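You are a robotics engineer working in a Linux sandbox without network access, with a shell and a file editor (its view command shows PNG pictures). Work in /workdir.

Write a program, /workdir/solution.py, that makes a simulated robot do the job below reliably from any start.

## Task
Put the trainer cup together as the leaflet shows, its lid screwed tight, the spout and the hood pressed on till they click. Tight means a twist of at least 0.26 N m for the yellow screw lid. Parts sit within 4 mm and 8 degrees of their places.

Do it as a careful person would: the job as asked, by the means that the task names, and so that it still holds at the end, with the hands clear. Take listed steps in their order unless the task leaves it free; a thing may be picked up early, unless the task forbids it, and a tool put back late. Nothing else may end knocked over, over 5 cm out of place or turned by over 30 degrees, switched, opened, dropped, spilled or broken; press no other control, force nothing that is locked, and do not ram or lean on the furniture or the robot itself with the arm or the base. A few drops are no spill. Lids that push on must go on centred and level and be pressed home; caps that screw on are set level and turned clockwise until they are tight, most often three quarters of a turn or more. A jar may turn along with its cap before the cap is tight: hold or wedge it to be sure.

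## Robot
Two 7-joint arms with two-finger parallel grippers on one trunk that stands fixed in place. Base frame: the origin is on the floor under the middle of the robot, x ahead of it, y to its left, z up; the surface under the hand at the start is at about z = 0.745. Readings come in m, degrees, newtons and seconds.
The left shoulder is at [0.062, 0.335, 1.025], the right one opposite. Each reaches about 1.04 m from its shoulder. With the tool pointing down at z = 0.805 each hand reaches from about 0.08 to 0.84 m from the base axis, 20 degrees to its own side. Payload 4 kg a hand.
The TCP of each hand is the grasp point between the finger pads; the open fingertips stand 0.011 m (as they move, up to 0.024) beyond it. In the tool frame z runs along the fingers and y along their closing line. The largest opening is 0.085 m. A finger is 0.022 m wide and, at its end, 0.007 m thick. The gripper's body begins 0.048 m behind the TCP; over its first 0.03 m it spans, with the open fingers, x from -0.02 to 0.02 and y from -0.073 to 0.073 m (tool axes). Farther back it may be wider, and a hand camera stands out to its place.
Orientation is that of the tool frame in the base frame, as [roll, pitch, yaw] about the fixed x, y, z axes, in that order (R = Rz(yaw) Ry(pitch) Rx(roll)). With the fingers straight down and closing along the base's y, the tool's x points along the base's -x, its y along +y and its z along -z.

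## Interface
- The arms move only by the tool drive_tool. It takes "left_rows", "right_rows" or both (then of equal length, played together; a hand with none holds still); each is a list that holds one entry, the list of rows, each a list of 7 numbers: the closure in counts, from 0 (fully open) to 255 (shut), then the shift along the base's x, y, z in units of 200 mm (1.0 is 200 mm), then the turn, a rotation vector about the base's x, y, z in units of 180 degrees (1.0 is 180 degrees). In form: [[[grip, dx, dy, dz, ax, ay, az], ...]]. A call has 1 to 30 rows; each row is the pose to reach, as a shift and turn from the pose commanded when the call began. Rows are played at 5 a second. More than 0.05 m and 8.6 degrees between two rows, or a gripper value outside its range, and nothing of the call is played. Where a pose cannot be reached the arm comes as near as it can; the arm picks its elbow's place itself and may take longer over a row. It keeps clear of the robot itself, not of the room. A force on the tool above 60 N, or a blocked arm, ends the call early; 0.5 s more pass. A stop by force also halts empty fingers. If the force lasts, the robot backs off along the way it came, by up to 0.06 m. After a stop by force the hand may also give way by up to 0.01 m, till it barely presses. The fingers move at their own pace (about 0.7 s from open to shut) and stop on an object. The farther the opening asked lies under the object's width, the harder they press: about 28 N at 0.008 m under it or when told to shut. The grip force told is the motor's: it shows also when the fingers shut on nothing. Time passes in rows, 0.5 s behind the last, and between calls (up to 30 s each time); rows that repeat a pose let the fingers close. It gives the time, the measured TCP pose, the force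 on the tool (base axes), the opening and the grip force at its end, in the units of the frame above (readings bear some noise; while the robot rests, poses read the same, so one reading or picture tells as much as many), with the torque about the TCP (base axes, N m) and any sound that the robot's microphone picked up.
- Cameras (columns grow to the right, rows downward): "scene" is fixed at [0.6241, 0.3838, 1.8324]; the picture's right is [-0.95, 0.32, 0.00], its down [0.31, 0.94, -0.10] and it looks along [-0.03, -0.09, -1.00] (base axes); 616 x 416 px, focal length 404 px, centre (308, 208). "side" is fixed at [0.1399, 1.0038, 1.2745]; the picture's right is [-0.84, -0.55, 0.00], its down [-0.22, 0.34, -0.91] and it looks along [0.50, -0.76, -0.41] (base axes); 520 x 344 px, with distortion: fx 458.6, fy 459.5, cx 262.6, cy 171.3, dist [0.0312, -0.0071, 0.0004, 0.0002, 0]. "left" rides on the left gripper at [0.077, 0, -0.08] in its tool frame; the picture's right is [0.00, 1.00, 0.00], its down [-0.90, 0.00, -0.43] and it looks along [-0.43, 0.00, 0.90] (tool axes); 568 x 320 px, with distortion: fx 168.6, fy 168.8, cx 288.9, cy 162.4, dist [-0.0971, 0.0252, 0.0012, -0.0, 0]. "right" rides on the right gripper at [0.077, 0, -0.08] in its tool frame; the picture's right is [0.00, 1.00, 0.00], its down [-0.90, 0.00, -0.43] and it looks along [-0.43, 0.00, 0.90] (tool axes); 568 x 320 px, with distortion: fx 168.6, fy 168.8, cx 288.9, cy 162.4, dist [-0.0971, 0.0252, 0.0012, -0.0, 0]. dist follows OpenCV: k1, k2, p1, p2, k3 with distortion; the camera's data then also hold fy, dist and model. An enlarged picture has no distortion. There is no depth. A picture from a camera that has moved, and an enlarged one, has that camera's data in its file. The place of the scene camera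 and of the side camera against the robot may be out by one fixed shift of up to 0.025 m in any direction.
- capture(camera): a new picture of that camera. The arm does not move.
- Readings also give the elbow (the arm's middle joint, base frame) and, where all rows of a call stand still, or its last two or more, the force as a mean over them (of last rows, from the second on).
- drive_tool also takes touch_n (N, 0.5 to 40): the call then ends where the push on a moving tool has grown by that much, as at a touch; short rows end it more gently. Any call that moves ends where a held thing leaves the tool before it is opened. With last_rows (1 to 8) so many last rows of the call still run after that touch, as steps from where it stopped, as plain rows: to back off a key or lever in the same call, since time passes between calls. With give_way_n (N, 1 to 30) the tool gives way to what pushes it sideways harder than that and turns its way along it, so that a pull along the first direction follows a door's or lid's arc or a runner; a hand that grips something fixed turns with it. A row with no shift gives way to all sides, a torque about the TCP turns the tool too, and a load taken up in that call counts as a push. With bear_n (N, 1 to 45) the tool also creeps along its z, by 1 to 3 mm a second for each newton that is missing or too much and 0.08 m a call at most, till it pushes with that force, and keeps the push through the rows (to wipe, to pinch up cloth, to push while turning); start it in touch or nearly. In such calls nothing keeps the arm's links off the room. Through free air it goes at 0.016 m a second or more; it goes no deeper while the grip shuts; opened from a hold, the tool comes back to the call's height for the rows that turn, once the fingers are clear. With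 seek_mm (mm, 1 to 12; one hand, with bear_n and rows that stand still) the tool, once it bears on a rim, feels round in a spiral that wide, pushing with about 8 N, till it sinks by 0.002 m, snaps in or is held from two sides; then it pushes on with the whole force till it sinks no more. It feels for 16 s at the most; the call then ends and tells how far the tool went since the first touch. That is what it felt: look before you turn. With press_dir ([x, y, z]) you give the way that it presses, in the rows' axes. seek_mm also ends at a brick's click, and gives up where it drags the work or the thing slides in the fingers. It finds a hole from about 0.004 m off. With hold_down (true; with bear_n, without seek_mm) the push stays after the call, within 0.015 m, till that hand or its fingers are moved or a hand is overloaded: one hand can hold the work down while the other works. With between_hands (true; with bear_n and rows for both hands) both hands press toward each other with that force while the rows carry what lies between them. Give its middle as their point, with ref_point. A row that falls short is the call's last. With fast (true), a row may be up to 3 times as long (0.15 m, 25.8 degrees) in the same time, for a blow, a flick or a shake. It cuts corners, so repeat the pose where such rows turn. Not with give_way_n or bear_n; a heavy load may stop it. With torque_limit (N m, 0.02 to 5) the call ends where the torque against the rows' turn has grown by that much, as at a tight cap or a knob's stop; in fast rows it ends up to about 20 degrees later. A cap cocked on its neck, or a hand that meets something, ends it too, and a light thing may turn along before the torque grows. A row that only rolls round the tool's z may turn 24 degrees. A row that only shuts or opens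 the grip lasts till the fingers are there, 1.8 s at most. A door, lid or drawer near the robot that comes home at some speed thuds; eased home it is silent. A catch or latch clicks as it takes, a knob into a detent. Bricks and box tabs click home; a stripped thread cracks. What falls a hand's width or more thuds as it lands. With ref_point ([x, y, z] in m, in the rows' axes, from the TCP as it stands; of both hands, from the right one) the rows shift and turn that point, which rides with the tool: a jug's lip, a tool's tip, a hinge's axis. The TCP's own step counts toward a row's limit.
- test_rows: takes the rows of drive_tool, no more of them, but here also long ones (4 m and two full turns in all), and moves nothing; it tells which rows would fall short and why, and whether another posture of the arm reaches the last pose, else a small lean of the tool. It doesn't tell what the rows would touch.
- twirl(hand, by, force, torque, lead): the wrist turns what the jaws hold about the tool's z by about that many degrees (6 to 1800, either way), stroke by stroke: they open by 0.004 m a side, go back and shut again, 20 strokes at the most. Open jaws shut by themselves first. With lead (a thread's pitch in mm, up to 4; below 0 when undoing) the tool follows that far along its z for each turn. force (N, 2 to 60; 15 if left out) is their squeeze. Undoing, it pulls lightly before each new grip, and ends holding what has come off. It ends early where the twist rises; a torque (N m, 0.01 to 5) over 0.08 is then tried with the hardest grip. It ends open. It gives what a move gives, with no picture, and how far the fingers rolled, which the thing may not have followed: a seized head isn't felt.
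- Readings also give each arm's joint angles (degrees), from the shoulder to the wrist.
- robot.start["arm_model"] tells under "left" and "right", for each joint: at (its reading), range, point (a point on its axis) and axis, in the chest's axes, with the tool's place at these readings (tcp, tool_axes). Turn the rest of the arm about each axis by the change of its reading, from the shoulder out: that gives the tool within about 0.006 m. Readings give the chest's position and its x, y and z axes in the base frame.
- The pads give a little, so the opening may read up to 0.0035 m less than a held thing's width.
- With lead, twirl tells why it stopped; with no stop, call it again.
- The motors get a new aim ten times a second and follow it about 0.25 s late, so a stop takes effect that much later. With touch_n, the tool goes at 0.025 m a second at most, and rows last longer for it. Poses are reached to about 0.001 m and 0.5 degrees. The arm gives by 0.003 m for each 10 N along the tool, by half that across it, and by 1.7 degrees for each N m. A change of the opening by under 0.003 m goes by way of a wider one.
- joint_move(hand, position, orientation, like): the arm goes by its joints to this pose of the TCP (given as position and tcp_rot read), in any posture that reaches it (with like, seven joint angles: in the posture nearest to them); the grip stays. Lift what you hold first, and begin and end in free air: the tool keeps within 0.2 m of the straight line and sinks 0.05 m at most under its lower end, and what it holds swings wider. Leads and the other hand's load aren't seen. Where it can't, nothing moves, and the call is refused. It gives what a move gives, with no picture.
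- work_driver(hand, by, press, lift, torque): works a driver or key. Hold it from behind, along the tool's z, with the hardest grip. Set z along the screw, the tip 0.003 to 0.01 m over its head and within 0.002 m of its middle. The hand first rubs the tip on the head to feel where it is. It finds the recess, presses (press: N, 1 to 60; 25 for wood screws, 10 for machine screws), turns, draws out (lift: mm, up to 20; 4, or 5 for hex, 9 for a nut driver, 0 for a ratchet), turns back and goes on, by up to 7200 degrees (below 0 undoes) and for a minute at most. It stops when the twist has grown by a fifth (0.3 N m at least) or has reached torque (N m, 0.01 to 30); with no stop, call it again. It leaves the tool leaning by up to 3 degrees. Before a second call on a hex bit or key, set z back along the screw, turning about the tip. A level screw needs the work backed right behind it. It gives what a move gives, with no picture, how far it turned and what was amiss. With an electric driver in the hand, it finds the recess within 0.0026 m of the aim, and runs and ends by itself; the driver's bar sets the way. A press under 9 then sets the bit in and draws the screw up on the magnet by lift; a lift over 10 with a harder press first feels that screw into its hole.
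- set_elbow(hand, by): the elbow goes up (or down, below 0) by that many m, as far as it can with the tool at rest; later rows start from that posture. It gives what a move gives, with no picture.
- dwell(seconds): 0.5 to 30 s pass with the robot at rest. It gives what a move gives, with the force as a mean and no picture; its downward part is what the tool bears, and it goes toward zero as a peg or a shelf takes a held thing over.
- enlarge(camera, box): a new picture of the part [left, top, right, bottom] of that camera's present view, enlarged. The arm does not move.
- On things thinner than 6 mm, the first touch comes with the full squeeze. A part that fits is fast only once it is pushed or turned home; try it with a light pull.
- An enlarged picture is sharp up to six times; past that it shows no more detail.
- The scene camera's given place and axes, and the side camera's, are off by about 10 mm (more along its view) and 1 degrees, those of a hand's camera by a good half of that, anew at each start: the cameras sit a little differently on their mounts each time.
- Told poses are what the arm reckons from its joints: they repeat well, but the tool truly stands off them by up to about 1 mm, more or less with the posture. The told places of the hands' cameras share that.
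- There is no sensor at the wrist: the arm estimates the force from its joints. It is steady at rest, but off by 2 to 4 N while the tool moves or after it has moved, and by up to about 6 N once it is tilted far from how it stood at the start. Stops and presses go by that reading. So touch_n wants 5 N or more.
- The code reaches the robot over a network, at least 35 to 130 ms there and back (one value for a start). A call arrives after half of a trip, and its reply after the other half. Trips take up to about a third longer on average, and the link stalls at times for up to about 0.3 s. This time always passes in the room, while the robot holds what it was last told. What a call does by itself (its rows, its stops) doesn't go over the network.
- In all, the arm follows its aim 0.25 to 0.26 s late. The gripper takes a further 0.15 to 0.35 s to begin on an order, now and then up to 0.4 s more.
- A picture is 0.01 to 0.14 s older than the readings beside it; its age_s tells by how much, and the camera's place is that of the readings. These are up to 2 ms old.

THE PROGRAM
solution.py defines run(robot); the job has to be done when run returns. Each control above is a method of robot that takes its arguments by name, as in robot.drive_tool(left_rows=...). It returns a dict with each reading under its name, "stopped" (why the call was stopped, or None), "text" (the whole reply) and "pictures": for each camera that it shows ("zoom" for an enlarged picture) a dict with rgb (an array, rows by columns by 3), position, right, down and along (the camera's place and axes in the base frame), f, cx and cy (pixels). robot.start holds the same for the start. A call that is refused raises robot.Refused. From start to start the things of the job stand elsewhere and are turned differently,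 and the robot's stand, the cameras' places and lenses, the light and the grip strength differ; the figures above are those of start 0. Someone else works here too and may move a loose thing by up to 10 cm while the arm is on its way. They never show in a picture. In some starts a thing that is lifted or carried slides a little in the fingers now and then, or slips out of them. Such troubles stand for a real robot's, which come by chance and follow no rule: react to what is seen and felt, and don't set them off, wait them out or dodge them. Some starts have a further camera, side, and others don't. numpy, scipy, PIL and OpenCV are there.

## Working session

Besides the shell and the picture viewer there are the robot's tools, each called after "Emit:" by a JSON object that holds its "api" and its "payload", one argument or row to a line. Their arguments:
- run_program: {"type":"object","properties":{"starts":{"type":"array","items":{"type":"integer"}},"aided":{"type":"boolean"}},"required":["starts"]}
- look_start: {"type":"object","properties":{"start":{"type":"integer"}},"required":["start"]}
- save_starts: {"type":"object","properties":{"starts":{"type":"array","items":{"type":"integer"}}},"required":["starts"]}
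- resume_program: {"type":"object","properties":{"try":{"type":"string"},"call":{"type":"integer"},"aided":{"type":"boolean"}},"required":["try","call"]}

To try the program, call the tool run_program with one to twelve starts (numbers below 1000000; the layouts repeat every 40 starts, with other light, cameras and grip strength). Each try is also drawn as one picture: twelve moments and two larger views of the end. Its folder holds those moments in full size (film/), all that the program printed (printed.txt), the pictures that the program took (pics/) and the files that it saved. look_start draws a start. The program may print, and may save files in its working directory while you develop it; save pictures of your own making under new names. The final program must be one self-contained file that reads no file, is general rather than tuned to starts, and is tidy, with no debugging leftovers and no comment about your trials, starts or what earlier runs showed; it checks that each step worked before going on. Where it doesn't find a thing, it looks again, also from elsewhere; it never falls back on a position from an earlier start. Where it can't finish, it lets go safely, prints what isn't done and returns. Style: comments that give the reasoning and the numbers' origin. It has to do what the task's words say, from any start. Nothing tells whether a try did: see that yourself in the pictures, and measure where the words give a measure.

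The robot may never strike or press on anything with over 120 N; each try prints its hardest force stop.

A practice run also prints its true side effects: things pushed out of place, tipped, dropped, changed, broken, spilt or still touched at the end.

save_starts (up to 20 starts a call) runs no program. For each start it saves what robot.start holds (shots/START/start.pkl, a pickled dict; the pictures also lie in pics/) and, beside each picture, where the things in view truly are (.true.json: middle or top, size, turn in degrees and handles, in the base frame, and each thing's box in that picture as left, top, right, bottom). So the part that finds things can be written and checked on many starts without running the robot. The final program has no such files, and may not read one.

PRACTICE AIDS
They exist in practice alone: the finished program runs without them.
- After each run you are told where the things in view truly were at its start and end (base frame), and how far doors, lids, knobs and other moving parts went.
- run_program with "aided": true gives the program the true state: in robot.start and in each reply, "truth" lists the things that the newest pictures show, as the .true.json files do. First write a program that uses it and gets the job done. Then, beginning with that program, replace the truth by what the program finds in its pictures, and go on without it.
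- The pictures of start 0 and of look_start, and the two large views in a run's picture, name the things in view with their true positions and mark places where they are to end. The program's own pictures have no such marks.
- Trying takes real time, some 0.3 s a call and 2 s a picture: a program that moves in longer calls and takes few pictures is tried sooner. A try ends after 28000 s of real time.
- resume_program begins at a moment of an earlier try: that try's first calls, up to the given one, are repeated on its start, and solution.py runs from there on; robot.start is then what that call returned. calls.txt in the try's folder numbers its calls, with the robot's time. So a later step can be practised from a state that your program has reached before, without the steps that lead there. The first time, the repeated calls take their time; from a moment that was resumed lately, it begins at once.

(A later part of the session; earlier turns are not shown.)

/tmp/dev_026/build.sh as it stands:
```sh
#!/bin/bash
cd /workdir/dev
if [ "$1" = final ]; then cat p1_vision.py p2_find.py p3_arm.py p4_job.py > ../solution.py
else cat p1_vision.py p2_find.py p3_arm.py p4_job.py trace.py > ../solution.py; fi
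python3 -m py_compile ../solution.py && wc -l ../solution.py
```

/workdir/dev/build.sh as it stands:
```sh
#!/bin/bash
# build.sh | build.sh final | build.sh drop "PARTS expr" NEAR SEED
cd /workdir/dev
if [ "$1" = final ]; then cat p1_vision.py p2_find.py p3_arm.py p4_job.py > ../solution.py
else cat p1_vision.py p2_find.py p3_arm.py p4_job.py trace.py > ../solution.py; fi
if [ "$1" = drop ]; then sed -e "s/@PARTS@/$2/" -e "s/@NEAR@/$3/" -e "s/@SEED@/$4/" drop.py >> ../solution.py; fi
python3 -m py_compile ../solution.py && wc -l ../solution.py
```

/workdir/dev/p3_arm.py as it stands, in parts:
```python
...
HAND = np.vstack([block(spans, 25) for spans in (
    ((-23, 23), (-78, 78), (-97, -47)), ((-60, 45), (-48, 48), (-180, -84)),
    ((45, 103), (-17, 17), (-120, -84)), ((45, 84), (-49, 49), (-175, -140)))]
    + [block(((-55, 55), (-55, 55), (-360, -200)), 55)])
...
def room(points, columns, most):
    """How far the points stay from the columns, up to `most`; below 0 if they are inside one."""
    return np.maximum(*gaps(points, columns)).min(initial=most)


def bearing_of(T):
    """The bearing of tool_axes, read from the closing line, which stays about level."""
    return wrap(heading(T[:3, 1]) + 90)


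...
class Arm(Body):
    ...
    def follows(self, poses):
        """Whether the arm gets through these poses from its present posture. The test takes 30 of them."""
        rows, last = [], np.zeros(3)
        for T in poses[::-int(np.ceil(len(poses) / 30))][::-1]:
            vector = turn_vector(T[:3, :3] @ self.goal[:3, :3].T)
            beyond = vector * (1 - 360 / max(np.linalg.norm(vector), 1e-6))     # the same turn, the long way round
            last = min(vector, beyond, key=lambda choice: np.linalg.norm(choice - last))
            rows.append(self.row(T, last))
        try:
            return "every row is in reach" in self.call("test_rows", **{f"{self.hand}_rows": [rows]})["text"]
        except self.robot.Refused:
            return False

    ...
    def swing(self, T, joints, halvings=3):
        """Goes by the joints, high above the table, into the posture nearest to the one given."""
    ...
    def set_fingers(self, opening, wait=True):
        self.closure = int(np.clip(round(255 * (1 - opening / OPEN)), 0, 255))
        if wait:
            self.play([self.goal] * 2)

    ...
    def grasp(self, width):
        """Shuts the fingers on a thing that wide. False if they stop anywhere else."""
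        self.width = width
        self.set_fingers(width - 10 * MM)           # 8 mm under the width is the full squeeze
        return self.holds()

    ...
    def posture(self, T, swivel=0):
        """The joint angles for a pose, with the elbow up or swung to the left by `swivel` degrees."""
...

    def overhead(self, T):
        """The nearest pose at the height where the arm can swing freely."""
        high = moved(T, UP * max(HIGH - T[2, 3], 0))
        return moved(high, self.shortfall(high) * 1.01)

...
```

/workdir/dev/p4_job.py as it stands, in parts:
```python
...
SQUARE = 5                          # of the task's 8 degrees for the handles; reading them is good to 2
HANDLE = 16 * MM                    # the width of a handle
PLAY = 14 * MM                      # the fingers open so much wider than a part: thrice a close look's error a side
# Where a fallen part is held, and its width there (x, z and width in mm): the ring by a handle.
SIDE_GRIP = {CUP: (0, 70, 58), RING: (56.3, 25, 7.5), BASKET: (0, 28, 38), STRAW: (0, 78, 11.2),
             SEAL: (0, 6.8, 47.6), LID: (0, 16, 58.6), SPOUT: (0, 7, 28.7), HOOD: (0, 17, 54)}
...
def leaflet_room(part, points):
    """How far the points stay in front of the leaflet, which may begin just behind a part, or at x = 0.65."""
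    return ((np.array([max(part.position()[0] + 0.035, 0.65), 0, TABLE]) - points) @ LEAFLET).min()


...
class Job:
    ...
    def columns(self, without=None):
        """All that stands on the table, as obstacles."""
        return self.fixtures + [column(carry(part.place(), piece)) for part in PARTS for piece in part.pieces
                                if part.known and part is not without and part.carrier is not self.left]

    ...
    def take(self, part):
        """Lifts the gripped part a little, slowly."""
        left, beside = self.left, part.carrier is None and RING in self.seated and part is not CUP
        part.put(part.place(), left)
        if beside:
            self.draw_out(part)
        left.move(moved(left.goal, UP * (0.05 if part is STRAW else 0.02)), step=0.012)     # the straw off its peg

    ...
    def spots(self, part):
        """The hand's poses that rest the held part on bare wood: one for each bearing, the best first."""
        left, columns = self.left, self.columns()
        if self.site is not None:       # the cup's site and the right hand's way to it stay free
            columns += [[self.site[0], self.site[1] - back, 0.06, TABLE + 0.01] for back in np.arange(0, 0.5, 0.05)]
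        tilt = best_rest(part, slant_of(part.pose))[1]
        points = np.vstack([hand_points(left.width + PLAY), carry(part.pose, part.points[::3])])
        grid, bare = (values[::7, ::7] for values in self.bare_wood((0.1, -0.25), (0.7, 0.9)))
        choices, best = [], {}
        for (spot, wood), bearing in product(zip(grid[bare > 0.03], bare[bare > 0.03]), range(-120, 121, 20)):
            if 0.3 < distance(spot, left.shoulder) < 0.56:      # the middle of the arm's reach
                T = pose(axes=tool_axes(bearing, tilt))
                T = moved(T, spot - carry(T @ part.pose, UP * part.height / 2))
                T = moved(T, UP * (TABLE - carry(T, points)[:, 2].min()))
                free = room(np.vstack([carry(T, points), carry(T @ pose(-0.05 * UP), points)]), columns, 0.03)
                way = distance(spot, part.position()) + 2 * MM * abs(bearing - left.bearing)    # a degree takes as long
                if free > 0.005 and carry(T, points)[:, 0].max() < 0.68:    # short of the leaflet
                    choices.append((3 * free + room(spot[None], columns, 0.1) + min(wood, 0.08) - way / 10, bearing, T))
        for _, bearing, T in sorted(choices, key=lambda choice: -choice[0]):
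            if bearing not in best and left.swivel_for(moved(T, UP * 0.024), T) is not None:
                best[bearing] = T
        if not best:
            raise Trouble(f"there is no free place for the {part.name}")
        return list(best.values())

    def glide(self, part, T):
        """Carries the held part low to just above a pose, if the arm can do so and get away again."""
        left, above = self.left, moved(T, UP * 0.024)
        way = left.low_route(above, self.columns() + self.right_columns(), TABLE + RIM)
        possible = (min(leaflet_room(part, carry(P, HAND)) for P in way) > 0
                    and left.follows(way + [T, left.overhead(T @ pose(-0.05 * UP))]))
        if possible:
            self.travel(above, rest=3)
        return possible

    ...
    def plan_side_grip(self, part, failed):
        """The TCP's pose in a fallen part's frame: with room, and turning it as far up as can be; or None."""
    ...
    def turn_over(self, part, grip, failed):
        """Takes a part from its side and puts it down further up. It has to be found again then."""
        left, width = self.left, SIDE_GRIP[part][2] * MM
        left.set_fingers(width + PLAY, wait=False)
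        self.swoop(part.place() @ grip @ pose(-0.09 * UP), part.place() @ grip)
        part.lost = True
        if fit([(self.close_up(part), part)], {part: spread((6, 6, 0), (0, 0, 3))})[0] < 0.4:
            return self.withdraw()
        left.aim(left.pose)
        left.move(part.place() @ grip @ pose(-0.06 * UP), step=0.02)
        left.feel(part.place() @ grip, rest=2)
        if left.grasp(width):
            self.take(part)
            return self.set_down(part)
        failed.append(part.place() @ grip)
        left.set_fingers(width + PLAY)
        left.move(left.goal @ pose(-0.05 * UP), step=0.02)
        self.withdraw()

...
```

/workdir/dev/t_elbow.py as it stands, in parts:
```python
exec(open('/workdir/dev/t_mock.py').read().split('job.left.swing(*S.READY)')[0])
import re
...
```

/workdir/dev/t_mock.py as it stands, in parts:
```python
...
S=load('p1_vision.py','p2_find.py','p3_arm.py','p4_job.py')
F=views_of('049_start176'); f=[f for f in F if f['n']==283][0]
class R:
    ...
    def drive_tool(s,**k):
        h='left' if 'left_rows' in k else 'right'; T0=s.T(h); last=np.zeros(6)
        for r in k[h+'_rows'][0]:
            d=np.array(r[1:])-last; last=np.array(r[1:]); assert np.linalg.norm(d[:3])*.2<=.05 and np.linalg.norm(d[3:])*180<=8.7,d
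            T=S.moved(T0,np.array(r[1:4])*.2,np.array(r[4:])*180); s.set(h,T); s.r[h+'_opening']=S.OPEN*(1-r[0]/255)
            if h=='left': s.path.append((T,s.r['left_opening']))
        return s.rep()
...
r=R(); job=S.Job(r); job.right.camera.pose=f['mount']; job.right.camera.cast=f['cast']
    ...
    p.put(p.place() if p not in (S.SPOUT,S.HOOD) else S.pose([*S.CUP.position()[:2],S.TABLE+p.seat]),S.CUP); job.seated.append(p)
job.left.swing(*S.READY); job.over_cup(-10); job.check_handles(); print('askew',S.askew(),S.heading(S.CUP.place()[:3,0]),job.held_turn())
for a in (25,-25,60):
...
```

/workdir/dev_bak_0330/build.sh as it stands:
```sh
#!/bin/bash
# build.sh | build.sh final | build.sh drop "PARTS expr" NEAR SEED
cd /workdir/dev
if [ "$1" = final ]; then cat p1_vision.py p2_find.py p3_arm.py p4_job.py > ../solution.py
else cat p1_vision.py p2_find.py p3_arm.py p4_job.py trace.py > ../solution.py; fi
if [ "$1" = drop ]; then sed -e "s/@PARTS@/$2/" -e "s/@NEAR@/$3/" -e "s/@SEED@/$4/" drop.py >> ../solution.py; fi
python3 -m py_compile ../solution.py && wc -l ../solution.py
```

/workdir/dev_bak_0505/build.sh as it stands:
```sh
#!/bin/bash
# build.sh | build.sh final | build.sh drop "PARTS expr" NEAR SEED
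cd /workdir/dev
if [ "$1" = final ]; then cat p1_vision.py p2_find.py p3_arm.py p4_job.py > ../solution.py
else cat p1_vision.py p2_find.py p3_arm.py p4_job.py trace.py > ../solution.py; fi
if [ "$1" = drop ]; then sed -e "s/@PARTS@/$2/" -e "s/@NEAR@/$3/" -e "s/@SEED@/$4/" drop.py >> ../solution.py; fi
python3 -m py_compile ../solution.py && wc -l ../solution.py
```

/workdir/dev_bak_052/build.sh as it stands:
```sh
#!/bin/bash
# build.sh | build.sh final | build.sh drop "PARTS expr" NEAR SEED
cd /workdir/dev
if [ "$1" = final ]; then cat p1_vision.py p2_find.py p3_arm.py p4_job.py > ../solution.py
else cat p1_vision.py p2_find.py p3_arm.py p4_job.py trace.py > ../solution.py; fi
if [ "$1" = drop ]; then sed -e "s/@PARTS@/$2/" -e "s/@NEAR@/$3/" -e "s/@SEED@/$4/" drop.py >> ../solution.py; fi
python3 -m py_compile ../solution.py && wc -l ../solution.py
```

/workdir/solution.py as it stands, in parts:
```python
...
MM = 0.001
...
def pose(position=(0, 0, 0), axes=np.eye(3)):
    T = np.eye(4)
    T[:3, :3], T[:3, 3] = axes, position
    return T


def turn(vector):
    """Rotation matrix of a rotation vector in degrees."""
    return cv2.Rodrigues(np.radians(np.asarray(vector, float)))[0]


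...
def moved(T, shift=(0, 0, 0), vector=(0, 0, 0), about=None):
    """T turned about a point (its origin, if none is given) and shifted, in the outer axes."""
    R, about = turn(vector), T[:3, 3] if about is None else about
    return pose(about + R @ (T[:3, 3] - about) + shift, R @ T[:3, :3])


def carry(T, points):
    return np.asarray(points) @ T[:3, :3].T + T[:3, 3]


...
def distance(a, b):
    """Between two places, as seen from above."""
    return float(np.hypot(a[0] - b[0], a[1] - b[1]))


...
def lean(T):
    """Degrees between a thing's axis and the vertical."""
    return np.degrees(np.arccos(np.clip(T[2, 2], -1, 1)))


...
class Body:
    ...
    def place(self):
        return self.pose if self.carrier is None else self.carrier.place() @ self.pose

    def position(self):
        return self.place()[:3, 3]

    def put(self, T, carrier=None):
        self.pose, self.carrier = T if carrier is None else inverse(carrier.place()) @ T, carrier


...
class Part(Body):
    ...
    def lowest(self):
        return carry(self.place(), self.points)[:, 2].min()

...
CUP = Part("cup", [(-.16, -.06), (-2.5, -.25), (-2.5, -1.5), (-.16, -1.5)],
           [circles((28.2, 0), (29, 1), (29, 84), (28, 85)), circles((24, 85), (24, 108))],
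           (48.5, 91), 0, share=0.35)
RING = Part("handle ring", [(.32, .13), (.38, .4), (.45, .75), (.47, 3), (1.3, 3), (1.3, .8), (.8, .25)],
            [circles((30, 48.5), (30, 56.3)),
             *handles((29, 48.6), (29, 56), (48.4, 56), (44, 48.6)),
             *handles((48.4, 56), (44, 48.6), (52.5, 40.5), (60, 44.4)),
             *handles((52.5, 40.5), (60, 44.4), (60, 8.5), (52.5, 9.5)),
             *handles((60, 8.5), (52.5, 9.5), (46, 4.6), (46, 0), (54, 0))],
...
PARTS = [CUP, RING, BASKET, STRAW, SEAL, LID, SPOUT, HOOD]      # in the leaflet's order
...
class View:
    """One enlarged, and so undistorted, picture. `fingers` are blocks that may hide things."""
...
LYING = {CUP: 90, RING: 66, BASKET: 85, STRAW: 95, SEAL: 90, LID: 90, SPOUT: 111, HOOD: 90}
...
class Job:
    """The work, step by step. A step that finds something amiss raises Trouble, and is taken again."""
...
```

```bash
cd /workdir && python3 - <<'E'
def sub(a,b):
    global s
    assert s.count(a)==1,a
    s=s.replace(a,b)
p='dev/p3_arm.py'; s=open(p).read()
sub('''    def overhead(self, T):''','''    def at_ease(self, T):
        """Whether the arm keeps its elbow up in a pose: it drops it for a tilted hand that is drawn in or twisted."""
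        elbow, twist, bend = self.posture(T)[3:6]
        return lean(T) > 150 or elbow < 130 and abs(twist) < 50 and bend > 0

    def overhead(self, T):''')
open(p,'w').write(s)
p='dev/p4_job.py'; s=open(p).read()
sub('''                way = distance(spot, part.position()) + 2 * MM * abs(bearing - left.bearing)    # a degree takes as long
                if free > 0.005 and carry(T, points)[:, 0].max() < 0.68:    # short of the leaflet
                    choices.append((3 * free + room(spot[None], columns, 0.1) + min(wood, 0.08) - way / 10, bearing, T))
''','''                if free > 0.005 and carry(T, points)[:, 0].max() < 0.68:    # short of the leaflet
                    # Room counts most, then a short way; a degree of turn takes as long as 2 mm of it.
                    way = distance(spot, part.position()) + 2 * MM * abs(bearing - left.bearing)
                    score = 3 * free + room(spot[None], columns, 0.1) + min(wood, 0.08) - way / 10
                    choices.append((score + left.at_ease(T), bearing, T))
''')
sub('''        possible = (min(leaflet_room(part, carry(P, HAND)) for P in way) > 0
''','''        possible = (all(left.at_ease(P) and leaflet_room(part, carry(P, HAND)) > 0 for P in way)
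''')
sub('''        if left.grasp(width):
            self.take(part)
''','''        if left.grasp(width) or part is RING and left.grasp(HOOK):
            self.take(part)
''')
sub('''HANDLE = 16 * MM                    # the width of a handle
''','''HANDLE, HOOK = 16 * MM, 14 * MM     # a handle's width, and its depth at the hooked end, which the pads may span
''')
open(p,'w').write(s)
E
cat > dev/t_glide.py <<'E'
exec(open('/workdir/dev/t_mock.py').read().split('job.left.swing(*S.READY)')[0])
import time
R.test_rows=lambda s,**k: (s.__dict__.setdefault('tests',[]).append(k['left_rows'][0]),dict(text='every row is in reach',stopped=None))[1]
job.views=[S.View(g['zoom'],job.left.camera,g['fingers']) for g in F[:8]]; job.left.camera.pose=F[12]['mount']; job.left.camera.cast=F[12]['cast']
first=F[9]['parts']; site=S.CUP.position(); job.site=site
rng=np.random.default_rng(int(sys.argv[1]))
for p in (S.CUP,S.RING,S.BASKET,S.STRAW,S.HOOD,S.SEAL):
  for k in range(2):
    for q in S.PARTS: q.put(first[q.name]); q.known=True
    S.CUP.put(S.pose(site)); job.seated=[S.CUP]; job.left.swing(*S.READY)
    while True:
        p.put(S.pose((.28+.25*rng.random(),.1+.4*rng.random(),.8),S.turn(S.UP*rng.uniform(0,360))@S.turn([S.LYING[p] if p is not S.SEAL else 180,0,0])))
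        p.put(S.moved(p.place(),S.UP*(S.TABLE-p.lowest())))
        if S.room(S.carry(p.place(),p.points),job.columns(without=p),1)>.01: break
    g=job.plan_side_grip(p,[])
    if g is None: print(p.name,'no grip'); continue
    T=p.place()@g; job.left.swing(T,[0]*7); job.left.width=S.SIDE_GRIP[p][2]*S.MM; job.left.set_fingers(job.left.width)
    job.take(p); t0=time.time(); sp=job.spots(p); t1=time.time(); r.path=[]; r.tests=[]
    n=next((i for i,x in enumerate(sp) if job.glide(p,x)),None); t2=time.time(); x=sp[n or 0]
    print(p.name[:8],'from',T[:2,3].round(2),'b%.0f t%.0f ease %d'%(S.bearing_of(T),180-S.lean(T),job.left.at_ease(T)),'-> #',n,'b%.0f t%.0f'%(S.bearing_of(x),180-S.lean(x)),x[:2,3].round(2),'%.1f %.1fs'%(t1-t0,t2-t1),'rows',len(r.path))
    p.put(p.place())
E
dev/build.sh final; awk 'length>120 {print FILENAME": "FNR}' solution.py; cd dev; nproc; for k in 1 2 3; do timeout 200 python3 t_glide.py $k > /tmp/g$k.txt 2>&1 & done; wait; cat /tmp/g[123].txt
```

```text
1915 ../solution.py
2
cup from [0.27 0.48] b-76 t45 ease 1 -> # 0 b-60 t45 [0.44 0.64] 3.7 0.2s rows 19
cup no grip
handle r from [0.36 0.21] b55 t6 ease 1 -> # 6 b80 t60 [0.41 0.17] 3.1 0.7s rows 15
handle r from [0.29 0.29] b83 t39 ease 0 -> # None b80 t39 [0.3 0.5] 2.7 0.9s rows 0
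fruit basket no grip
fruit ba from [0.39 0.17] b134 t10 ease 1 -> # None b-60 t75 [0.34 0.49] 3.4 2.2s rows 0
straw from [0.31 0.39] b75 t20 ease 1 -> # 3 b80 t75 [0.46 0.15] 4.3 0.6s rows 22
straw from [0.24 0.32] b37 t25 ease 1 -> # 0 b60 t25 [0.35 0.47] 3.3 0.2s rows 17
hood from [0.41 0.19] b-148 t0 ease 1 -> # 0 b-100 t60 [0.35 0.49] 3.7 0.2s rows 23
hood from [0.39 0.3 ] b-179 t0 ease 1 -> # 0 b-100 t60 [0.36 0.5 ] 3.4 0.2s rows 21
seal rin from [0.31 0.43] b136 t45 ease 0 -> # None b-60 t60 [0.34 0.5 ] 3.5 1.6s rows 0
seal rin from [0.48 0.17] b-101 t45 ease 1 -> # 0 b-80 t60 [0.35 0.5 ] 3.4 0.3s rows 29
cup from [0.28 0.19] b23 t0 ease 1 -> # 0 b20 t0 [0.34 0.47] 3.5 0.2s rows 23
cup from [0.24 0.35] b-8 t15 ease 1 -> # 0 b-20 t15 [0.34 0.48] 3.4 0.1s rows 15
handle r from [0.35 0.42] b62 t6 ease 1 -> # 6 b80 t60 [0.41 0.17] 3.0 0.6s rows 25
handle r from [0.39 0.45] b156 t6 ease 1 -> # 0 b120 t60 [0.31 0.44] 2.9 0.1s rows 15
fruit ba from [0.41 0.19] b35 t25 ease 1 -> # 5 b80 t60 [0.46 0.16] 3.7 0.8s rows 18
fruit ba from [0.38 0.45] b-171 t10 ease 1 -> # None b-60 t75 [0.34 0.49] 3.6 1.8s rows 0
straw from [0.37 0.55] b80 t20 ease 1 -> # 5 b80 t75 [0.46 0.15] 4.1 0.9s rows 30
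straw from [0.5  0.08] b128 t5 ease 1 -> # 0 b120 t5 [0.36 0.47] 3.6 0.2s rows 33
hood from [0.32 0.46] b155 t0 ease 1 -> # 5 b80 t60 [0.46 0.16] 3.3 0.9s rows 29
hood from [0.38 0.47] b131 t0 ease 1 -> # 5 b80 t60 [0.46 0.16] 3.2 1.0s rows 26
seal rin from [0.37 0.31] b68 t30 ease 1 -> # 5 b80 t75 [0.43 0.15] 2.5 0.5s rows 21
seal rin from [0.39 0.47] b91 t45 ease 1 -> # 5 b80 t60 [0.52 0.18] 2.2 0.5s rows 26
cup from [0.24 0.17] b18 t15 ease 1 -> # 0 b40 t15 [0.34 0.47] 3.4 0.2s rows 23
cup from [0.33 0.17] b-6 t0 ease 1 -> # 0 b0 t0 [0.34 0.48] 3.4 0.2s rows 25
handle r from [0.36 0.29] b96 t6 ease 1 -> # 0 b120 t60 [0.41 0.52] 3.1 0.2s rows 19
handle r from [0.36 0.28] b176 t6 ease 1 -> # 0 b-100 t60 [0.41 0.48] 3.0 0.1s rows 19
fruit ba from [0.45 0.18] b91 t40 ease 1 -> # 0 b100 t45 [0.35 0.49] 3.7 0.2s rows 27
fruit ba from [0.55 0.23] b23 t10 ease 1 -> # None b-60 t75 [0.34 0.49] 3.5 1.8s rows 0
straw from [0.4  0.13] b-15 t5 ease 1 -> # 0 b-20 t5 [0.34 0.48] 3.1 0.2s rows 29
straw from [0.28 0.41] b-10 t10 ease 1 -> # 0 b-20 t10 [0.34 0.48] 3.5 0.1s rows 12
hood from [0.32 0.44] b147 t0 ease 1 -> # 5 b80 t60 [0.46 0.16] 3.6 1.0s rows 27
hood from [0.46 0.44] b64 t0 ease 1 -> # 5 b80 t60 [0.52 0.18] 3.7 0.9s rows 23
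seal rin from [0.46 0.46] b137 t45 ease 0 -> # None b-60 t60 [0.34 0.5 ] 3.2 1.0s rows 0
seal rin from [0.31 0.39] b125 t45 ease 0 -> # None b-60 t60 [0.34 0.5 ] 2.2 1.0s rows 0
```

```bash
cd /workdir && dev/build.sh drop "[['cup','handle ring'],['handle ring','fruit basket'],['fruit basket','straw'],['cup','straw']][_START%4]" 0.2 7 && cat >> solution.py <<'E'
_LAST=[p.name for p in PARTS if p.name in _PENDING][-1]
_steps0=Job.steps
def _steps1(s):
    for name,step in _steps0(s):
        yield name,step
        if name.endswith(_LAST): return
        if _S['clock']>750: return
Job.steps=_steps1
E
python3 -m py_compile solution.py
```

```text
2040 ../solution.py
```

Emit:
{"api": "run_program", "payload": {
  "starts": [201,203,208,209,205,206,210,213,217,202],
  "aided": true
}}

```text
start 201: the program ran to its end; ended at 372 s after 195 calls; force stops 0; side effects: none; picture: runs/054_start201/film.png
truly, at the start (base frame, m): blue trainer cup middle [0.5, 0.177, 0.799], turned 129.0 degrees; orange handle ring middle [0.449, 0.526, 0.775], turned 132.0 degrees; green fruit basket middle [0.431, 0.314, 0.777], turned -128.0 degrees; white inner straw middle [0.579, 0.424, 0.813], turned 77.0 degrees; pink seal ring middle [0.43, 0.0, 0.753], turned 15.0 degrees; yellow screw lid middle [0.553, -0.116, 0.767], turned 50.0 degrees; teal spout middle [0.417, 0.15, 0.763], turned 75.0 degrees; purple hood middle [0.606, -0.03, 0.772], turned 90.0 degrees; cream tray middle [0.545, 0.478, 0.764], turned -103.0 degrees; trainer cup leaflet middle [0.794, 0.23, 0.878], turned -90.0 degrees; white tray middle [0.561, 0.015, 0.751], turned -90.0 degrees
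truly, at the end (base frame, m): blue trainer cup middle [0.278, 0.15, 0.799], turned 0.0 degrees; orange handle ring middle [0.355, 0.295, 0.773], turned -90.0 degrees; green fruit basket middle [0.431, 0.314, 0.777], turned -128.0 degrees; white inner straw middle [0.579, 0.424, 0.813], turned 77.0 degrees; pink seal ring middle [0.43, 0.0, 0.753], turned 15.0 degrees; yellow screw lid middle [0.553, -0.116, 0.767], turned 50.0 degrees; teal spout middle [0.417, 0.15, 0.763], turned 75.0 degrees; purple hood middle [0.606, -0.03, 0.772], turned 90.0 degrees; white tray middle [0.561, 0.015, 0.751], turned -90.0 degrees
While putting on the handle ring: the left hand was stopped (forced drop of handle ring).
While putting on the handle ring: there is no room to take the handle ring.
While putting on the handle ring: there is no room to take the handle ring.
While putting on the handle ring: there is no room to take the handle ring.
While putting on the handle ring: there is no room to take the handle ring.
Not done: putting on the handle ring, putting on the fruit basket
real 478 cpu 33

start 203: the program ran to its end; ended at 1065 s after 544 calls; force stops 0; side effects: none; picture: runs/054_start203/film.png
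truly, at the start (base frame, m): blue trainer cup middle [0.512, 0.221, 0.799], turned -103.0 degrees; orange handle ring middle [0.463, 0.344, 0.773], turned 134.0 degrees; green fruit basket middle [0.554, 0.499, 0.78], turned 91.0 degrees; white inner straw middle [0.603, 0.401, 0.813], turned 102.0 degrees; pink seal ring middle [0.649, -0.113, 0.751], turned -162.0 degrees; yellow screw lid middle [0.546, -0.126, 0.767], turned 97.0 degrees; teal spout middle [0.415, 0.088, 0.763], turned 142.0 degrees; purple hood middle [0.626, 0.078, 0.772], turned -122.0 degrees; cream tray middle [0.55, 0.436, 0.764], turned -78.0 degrees; white tray middle [0.561, 0.015, 0.751], turned -78.0 degrees; trainer cup leaflet middle [0.794, 0.23, 0.878], turned -90.0 degrees
truly, at the end (base frame, m): blue trainer cup middle [0.282, 0.14, 0.799], turned 0.0 degrees; orange handle ring middle [0.283, 0.14, 0.809], turned -180.0 degrees; green fruit basket middle [0.282, 0.14, 0.83], turned 73.0 degrees; white inner straw middle [0.281, 0.141, 0.817], turned 159.0 degrees; pink seal ring middle [0.649, -0.113, 0.751], turned -162.0 degrees; yellow screw lid middle [0.546, -0.126, 0.767], turned 97.0 degrees; teal spout middle [0.415, 0.088, 0.763], turned 142.0 degrees; purple hood middle [0.626, 0.078, 0.772], turned -122.0 degrees; cream tray middle [0.55, 0.436, 0.764], turned -78.0 degrees; trainer cup leaflet middle [0.794, 0.23, 0.878], turned -90.0 degrees
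While standing the cup: the left hand was stopped (forced drop of cup).
While putting on the straw: the left hand was stopped (forced drop of straw).
While putting on the straw: the straw could not be stood up.
While putting on the straw: it found no way there; nothing moved.
The trainer cup is together.
real 1313 cpu 219

start 208: the program ran to its end; ended at 266 s after 146 calls; force stops 0; side effects: none; picture: runs/054_start208/film.png
truly, at the start (base frame, m): blue trainer cup middle [0.716, 0.364, 0.799], turned -122.0 degrees; orange handle ring middle [0.507, 0.442, 0.775], turned -158.0 degrees; green fruit basket middle [0.645, 0.664, 0.777], turned -91.0 degrees; white inner straw middle [0.69, 0.488, 0.813], turned 84.0 degrees; pink seal ring middle [0.712, 0.151, 0.755], turned 163.0 degrees; yellow screw lid middle [0.497, 0.291, 0.767], turned 6.0 degrees; teal spout middle [0.691, 0.273, 0.763], turned 133.0 degrees; purple hood middle [0.759, -0.029, 0.768], turned 55.0 degrees; white tray middle [0.657, 0.126, 0.751], turned -93.0 degrees; cream tray middle [0.649, 0.538, 0.764], turned -96.0 degrees
truly, at the end (base frame, m): blue trainer cup middle [0.388, 0.175, 0.799], turned -1.0 degrees; orange handle ring middle [0.389, 0.175, 0.809], turned 179.0 degrees; green fruit basket middle [0.645, 0.664, 0.777], turned -91.0 degrees; white inner straw middle [0.69, 0.488, 0.813], turned 84.0 degrees; pink seal ring middle [0.712, 0.151, 0.755], turned 163.0 degrees; yellow screw lid middle [0.497, 0.291, 0.767], turned 6.0 degrees; teal spout middle [0.691, 0.273, 0.763], turned 133.0 degrees; purple hood middle [0.759, -0.029, 0.768], turned 55.0 degrees; cream tray middle [0.649, 0.538, 0.764], turned -96.0 degrees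; white tray middle [0.657, 0.126, 0.751], turned -93.0 degrees
While standing the cup: the left hand was stopped (forced drop of cup).
While putting on the handle ring: the left hand was stopped (forced drop of handle ring).
The trainer cup is together.
real 350 cpu 24

start 209: the program ran to its end; ended at 432 s after 235 calls; force stops 0; side effects: none; picture: runs/054_start209/film.png
truly, at the start (base frame, m): blue trainer cup middle [0.708, 0.204, 0.799], turned -70.0 degrees; orange handle ring middle [0.635, 0.315, 0.773], turned -167.0 degrees; green fruit basket middle [0.603, 0.41, 0.78], turned -92.0 degrees; white inner straw middle [0.706, 0.4, 0.813], turned 90.0 degrees; pink seal ring middle [0.596, 0.178, 0.751], turned 77.0 degrees; yellow screw lid middle [0.631, -0.005, 0.771], turned -129.0 degrees; teal spout middle [0.518, 0.045, 0.763], turned -159.0 degrees; purple hood middle [0.651, -0.113, 0.768], turned -122.0 degrees; white tray middle [0.661, 0.015, 0.751], turned -90.0 degrees; cream tray middle [0.661, 0.445, 0.764], turned -90.0 degrees
truly, at the end (base frame, m): blue trainer cup middle [0.387, 0.208, 0.799], turned -1.0 degrees; orange handle ring middle [0.387, 0.208, 0.809], turned 179.0 degrees; green fruit basket middle [0.387, 0.208, 0.83], turned -135.0 degrees; white inner straw middle [0.706, 0.4, 0.813], turned 90.0 degrees; pink seal ring middle [0.596, 0.178, 0.751], turned 77.0 degrees; yellow screw lid middle [0.631, -0.005, 0.771], turned -129.0 degrees; teal spout middle [0.518, 0.045, 0.763], turned -159.0 degrees; purple hood middle [0.651, -0.113, 0.768], turned -122.0 degrees; cream tray middle [0.661, 0.445, 0.764], turned -90.0 degrees
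While putting on the handle ring: the left hand was stopped (forced drop of handle ring).
While putting on the fruit basket: the left hand was stopped (forced drop of fruit basket).
The trainer cup is together.
real 533 cpu 41

start 205: the program ran to its end; ended at 309 s after 160 calls; force stops 0; side effects: none; picture: runs/054_start205/film.png
truly, at the start (base frame, m): blue trainer cup middle [0.563, 0.352, 0.799], turned -139.0 degrees; orange handle ring middle [0.438, 0.329, 0.773], turned -23.0 degrees; green fruit basket middle [0.597, 0.698, 0.78], turned 118.0 degrees; white inner straw middle [0.563, 0.584, 0.813], turned 84.0 degrees; pink seal ring middle [0.415, 0.215, 0.751], turned 131.0 degrees; yellow screw lid middle [0.591, 0.024, 0.767], turned 56.0 degrees; teal spout middle [0.552, 0.224, 0.767], turned 71.0 degrees; purple hood middle [0.705, 0.107, 0.768], turned 69.0 degrees; cream tray middle [0.523, 0.633, 0.764], turned -96.0 degrees; white tray middle [0.561, 0.165, 0.751], turned -90.0 degrees
truly, at the end (base frame, m): blue trainer cup middle [0.273, 0.211, 0.799], turned 1.0 degrees; orange handle ring middle [0.272, 0.212, 0.809], turned 1.0 degrees; green fruit basket middle [0.273, 0.211, 0.83], turned 76.0 degrees; white inner straw middle [0.563, 0.584, 0.813], turned 84.0 degrees; pink seal ring middle [0.415, 0.215, 0.751], turned 131.0 degrees; yellow screw lid middle [0.591, 0.024, 0.767], turned 56.0 degrees; teal spout middle [0.552, 0.224, 0.767], turned 71.0 degrees; purple hood middle [0.705, 0.107, 0.768], turned 69.0 degrees; trainer cup leaflet middle [0.796, 0.373, 0.878], turned -91.0 degrees; cream tray middle [0.523, 0.633, 0.764], turned -96.0 degrees; white tray middle [0.561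, 0.165, 0.751], turned -90.0 degrees
While putting on the handle ring: the left hand was stopped (forced drop of handle ring).
While putting on the fruit basket: the left hand was stopped (forced drop of fruit basket).
The trainer cup is together.
real 391 cpu 25

start 206: the program ran to its end; ended at 608 s after 344 calls; force stops 0; side effects: none; picture: runs/054_start206/film.png
truly, at the start (base frame, m): blue trainer cup middle [0.667, 0.35, 0.799], turned 70.0 degrees; orange handle ring middle [0.566, 0.545, 0.777], turned 107.0 degrees; green fruit basket middle [0.749, 0.682, 0.777], turned 72.0 degrees; white inner straw middle [0.685, 0.493, 0.813], turned 90.0 degrees; pink seal ring middle [0.747, 0.301, 0.751], turned 90.0 degrees; yellow screw lid middle [0.55, 0.359, 0.767], turned -6.0 degrees; teal spout middle [0.636, -0.024, 0.763], turned -104.0 degrees; purple hood middle [0.513, 0.157, 0.768], turned -104.0 degrees; cream tray middle [0.64, 0.538, 0.764], turned -90.0 degrees
truly, at the end (base frame, m): blue trainer cup middle [0.378, 0.216, 0.799], turned 0.0 degrees; orange handle ring middle [0.378, 0.215, 0.809], turned 0.0 degrees; green fruit basket middle [0.378, 0.216, 0.83], turned 143.0 degrees; white inner straw middle [0.379, 0.216, 0.817], turned 58.0 degrees; pink seal ring middle [0.747, 0.301, 0.751], turned 90.0 degrees; yellow screw lid middle [0.55, 0.359, 0.767], turned -6.0 degrees; teal spout middle [0.636, -0.024, 0.763], turned -104.0 degrees; purple hood middle [0.513, 0.157, 0.768], turned -104.0 degrees; cream tray middle [0.64, 0.538, 0.764], turned -90.0 degrees; white tray middle [0.661, 0.115, 0.751], turned -90.0 degrees
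While standing the cup: the left hand was stopped in row 10 (left hand): the held thing left the tool; the commanded pose is now the measured one.
While putting on the fruit basket: the left hand was stopped (forced drop of fruit basket).
While putting on the fruit basket: the left hand was stopped in row 18 (left hand): the held thing left the tool; the commanded pose is now the measured one.
While putting on the fruit basket: it found no way there; nothing moved.
While putting on the straw: the left hand was stopped (forced drop of straw).
The trainer cup is together.
real 783 cpu 63

start 210: the program ran to its end; ended at 613 s after 298 calls; force stops 0; side effects: none; picture: runs/054_start210/film.png
truly, at the start (base frame, m): blue trainer cup middle [0.5, 0.293, 0.799], turned 86.0 degrees; orange handle ring middle [0.615, 0.632, 0.775], turned 87.0 degrees; green fruit basket middle [0.531, 0.417, 0.777], turned -65.0 degrees; white inner straw middle [0.645, 0.53, 0.813], turned 100.0 degrees; pink seal ring middle [0.482, 0.156, 0.754], turned -101.0 degrees; yellow screw lid middle [0.685, -0.025, 0.767], turned -67.0 degrees; teal spout middle [0.587, 0.283, 0.763], turned -103.0 degrees; purple hood middle [0.685, 0.305, 0.768], turned -110.0 degrees; cream tray middle [0.592, 0.566, 0.764], turned -80.0 degrees; white tray middle [0.611, 0.115, 0.751], turned -90.0 degrees
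truly, at the end (base frame, m): blue trainer cup middle [0.336, 0.21, 0.799], turned -1.0 degrees; orange handle ring middle [0.336, 0.209, 0.809], turned -1.0 degrees; green fruit basket middle [0.337, 0.208, 0.83], turned -82.0 degrees; white inner straw middle [0.336, 0.208, 0.817], turned 134.0 degrees; pink seal ring middle [0.482, 0.156, 0.754], turned -101.0 degrees; yellow screw lid middle [0.685, -0.025, 0.767], turned -67.0 degrees; teal spout middle [0.587, 0.283, 0.763], turned -103.0 degrees; purple hood middle [0.685, 0.305, 0.768], turned -110.0 degrees; cream tray middle [0.592, 0.566, 0.764], turned -80.0 degrees; trainer cup leaflet middle [0.842, 0.307, 0.878], turned -89.0 degrees; white tray middle [0.611, 0.115, 0.751], turned -90.0 degrees
While putting on the fruit basket: the left hand was stopped (forced drop of fruit basket).
While putting on the straw: the left hand was stopped (forced drop of straw).
The trainer cup is together.
real 791 cpu 109

start 213: the program ran to its end; ended at 308 s after 175 calls; force stops 0; side effects: none; picture: runs/054_start213/film.png
truly, at the start (base frame, m): blue trainer cup middle [0.558, 0.267, 0.799], turned -128.0 degrees; orange handle ring middle [0.471, 0.489, 0.775], turned 15.0 degrees; green fruit basket middle [0.452, 0.236, 0.777], turned -5.0 degrees; white inner straw middle [0.604, 0.434, 0.813], turned 99.0 degrees; pink seal ring middle [0.426, -0.061, 0.754], turned -35.0 degrees; yellow screw lid middle [0.505, -0.018, 0.771], turned 90.0 degrees; teal spout middle [0.645, 0.227, 0.763], turned -112.0 degrees; purple hood middle [0.536, -0.126, 0.768], turned 167.0 degrees; cream tray middle [0.553, 0.471, 0.764], turned -81.0 degrees; white tray middle [0.555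, 0.027, 0.751], turned -90.0 degrees; trainer cup leaflet middle [0.792, 0.231, 0.878], turned -90.0 degrees
truly, at the end (base frame, m): blue trainer cup middle [0.285, 0.211, 0.799], turned -1.0 degrees; orange handle ring middle [0.285, 0.212, 0.809], turned -1.0 degrees; green fruit basket middle [0.285, 0.212, 0.83], turned 13.0 degrees; white inner straw middle [0.604, 0.434, 0.813], turned 99.0 degrees; pink seal ring middle [0.426, -0.061, 0.754], turned -35.0 degrees; yellow screw lid middle [0.505, -0.018, 0.771], turned 90.0 degrees; teal spout middle [0.645, 0.227, 0.763], turned -112.0 degrees; purple hood middle [0.536, -0.126, 0.768], turned 167.0 degrees; cream tray middle [0.553, 0.471, 0.764], turned -81.0 degrees; trainer cup leaflet middle [0.792, 0.231, 0.878], turned -90.0 degrees
While putting on the handle ring: the left hand was stopped (forced drop of handle ring).
While putting on the fruit basket: the left hand was stopped (forced drop of fruit basket).
The trainer cup is together.
real 406 cpu 25

start 217: the program ran to its end; ended at 302 s after 164 calls; force stops 0; side effects: none; picture: runs/054_start217/film.png
truly, at the start (base frame, m): blue trainer cup middle [0.551, 0.255, 0.799], turned -80.0 degrees; orange handle ring middle [0.453, 0.48, 0.775], turned 65.0 degrees; green fruit basket middle [0.556, 0.588, 0.777], turned -65.0 degrees; white inner straw middle [0.606, 0.4, 0.813], turned 90.0 degrees; pink seal ring middle [0.417, -0.012, 0.751], turned 100.0 degrees; yellow screw lid middle [0.615, -0.028, 0.771], turned 134.0 degrees; teal spout middle [0.549, 0.152, 0.763], turned 139.0 degrees; purple hood middle [0.465, 0.272, 0.768], turned -64.0 degrees; cream tray middle [0.561, 0.445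, 0.764], turned -90.0 degrees; white tray middle [0.561, 0.015, 0.751], turned -90.0 degrees
truly, at the end (base frame, m): blue trainer cup middle [0.28, 0.209, 0.799], turned 1.0 degrees; orange handle ring middle [0.28, 0.208, 0.809], turned 1.0 degrees; green fruit basket middle [0.28, 0.208, 0.83], turned -93.0 degrees; white inner straw middle [0.606, 0.4, 0.813], turned 90.0 degrees; pink seal ring middle [0.417, -0.012, 0.751], turned 100.0 degrees; yellow screw lid middle [0.615, -0.028, 0.771], turned 134.0 degrees; teal spout middle [0.549, 0.152, 0.763], turned 139.0 degrees; purple hood middle [0.465, 0.272, 0.768], turned -64.0 degrees; cream tray middle [0.561, 0.445, 0.764], turned -90.0 degrees; trainer cup leaflet middle [0.794, 0.238, 0.878], turned -91.0 degrees
While putting on the handle ring: the left hand was stopped (forced drop of handle ring).
While putting on the fruit basket: the left hand was stopped (forced drop of fruit basket).
The trainer cup is together.
real 382 cpu 23

start 202: the program ran to its end; ended at 505 s after 256 calls; force stops 0; side effects: none; picture: runs/054_start202/film.png
truly, at the start (base frame, m): blue trainer cup middle [0.562, 0.276, 0.799], turned -11.0 degrees; orange handle ring middle [0.504, 0.573, 0.775], turned 115.0 degrees; green fruit basket middle [0.714, 0.681, 0.777], turned 154.0 degrees; white inner straw middle [0.656, 0.5, 0.813], turned 90.0 degrees; pink seal ring middle [0.67, 0.331, 0.751], turned -55.0 degrees; yellow screw lid middle [0.519, 0.375, 0.767], turned -75.0 degrees; teal spout middle [0.606, -0.02, 0.763], turned -133.0 degrees; purple hood middle [0.552, 0.054, 0.772], turned 65.0 degrees; white tray middle [0.611, 0.115, 0.751], turned -90.0 degrees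; cream tray middle [0.611, 0.545, 0.764], turned -90.0 degrees
truly, at the end (base frame, m): blue trainer cup middle [0.34, 0.209, 0.799], turned 0.0 degrees; orange handle ring middle [0.34, 0.209, 0.809], turned -180.0 degrees; green fruit basket middle [0.34, 0.21, 0.83], turned 124.0 degrees; white inner straw middle [0.34, 0.21, 0.817], turned -96.0 degrees; pink seal ring middle [0.67, 0.331, 0.751], turned -55.0 degrees; yellow screw lid middle [0.519, 0.375, 0.767], turned -75.0 degrees; teal spout middle [0.606, -0.02, 0.763], turned -133.0 degrees; purple hood middle [0.552, 0.054, 0.772], turned 65.0 degrees; cream tray middle [0.611, 0.545, 0.764], turned -90.0 degrees; trainer cup leaflet middle [0.836, 0.315, 0.878], turned -90.0 degrees; white tray middle [0.611, 0.115, 0.751], turned -90.0 degrees
While putting on the fruit basket: the left hand was stopped (forced drop of fruit basket).
While putting on the straw: the left hand was stopped (forced drop of straw).
The trainer cup is together.
real 646 cpu 75
```

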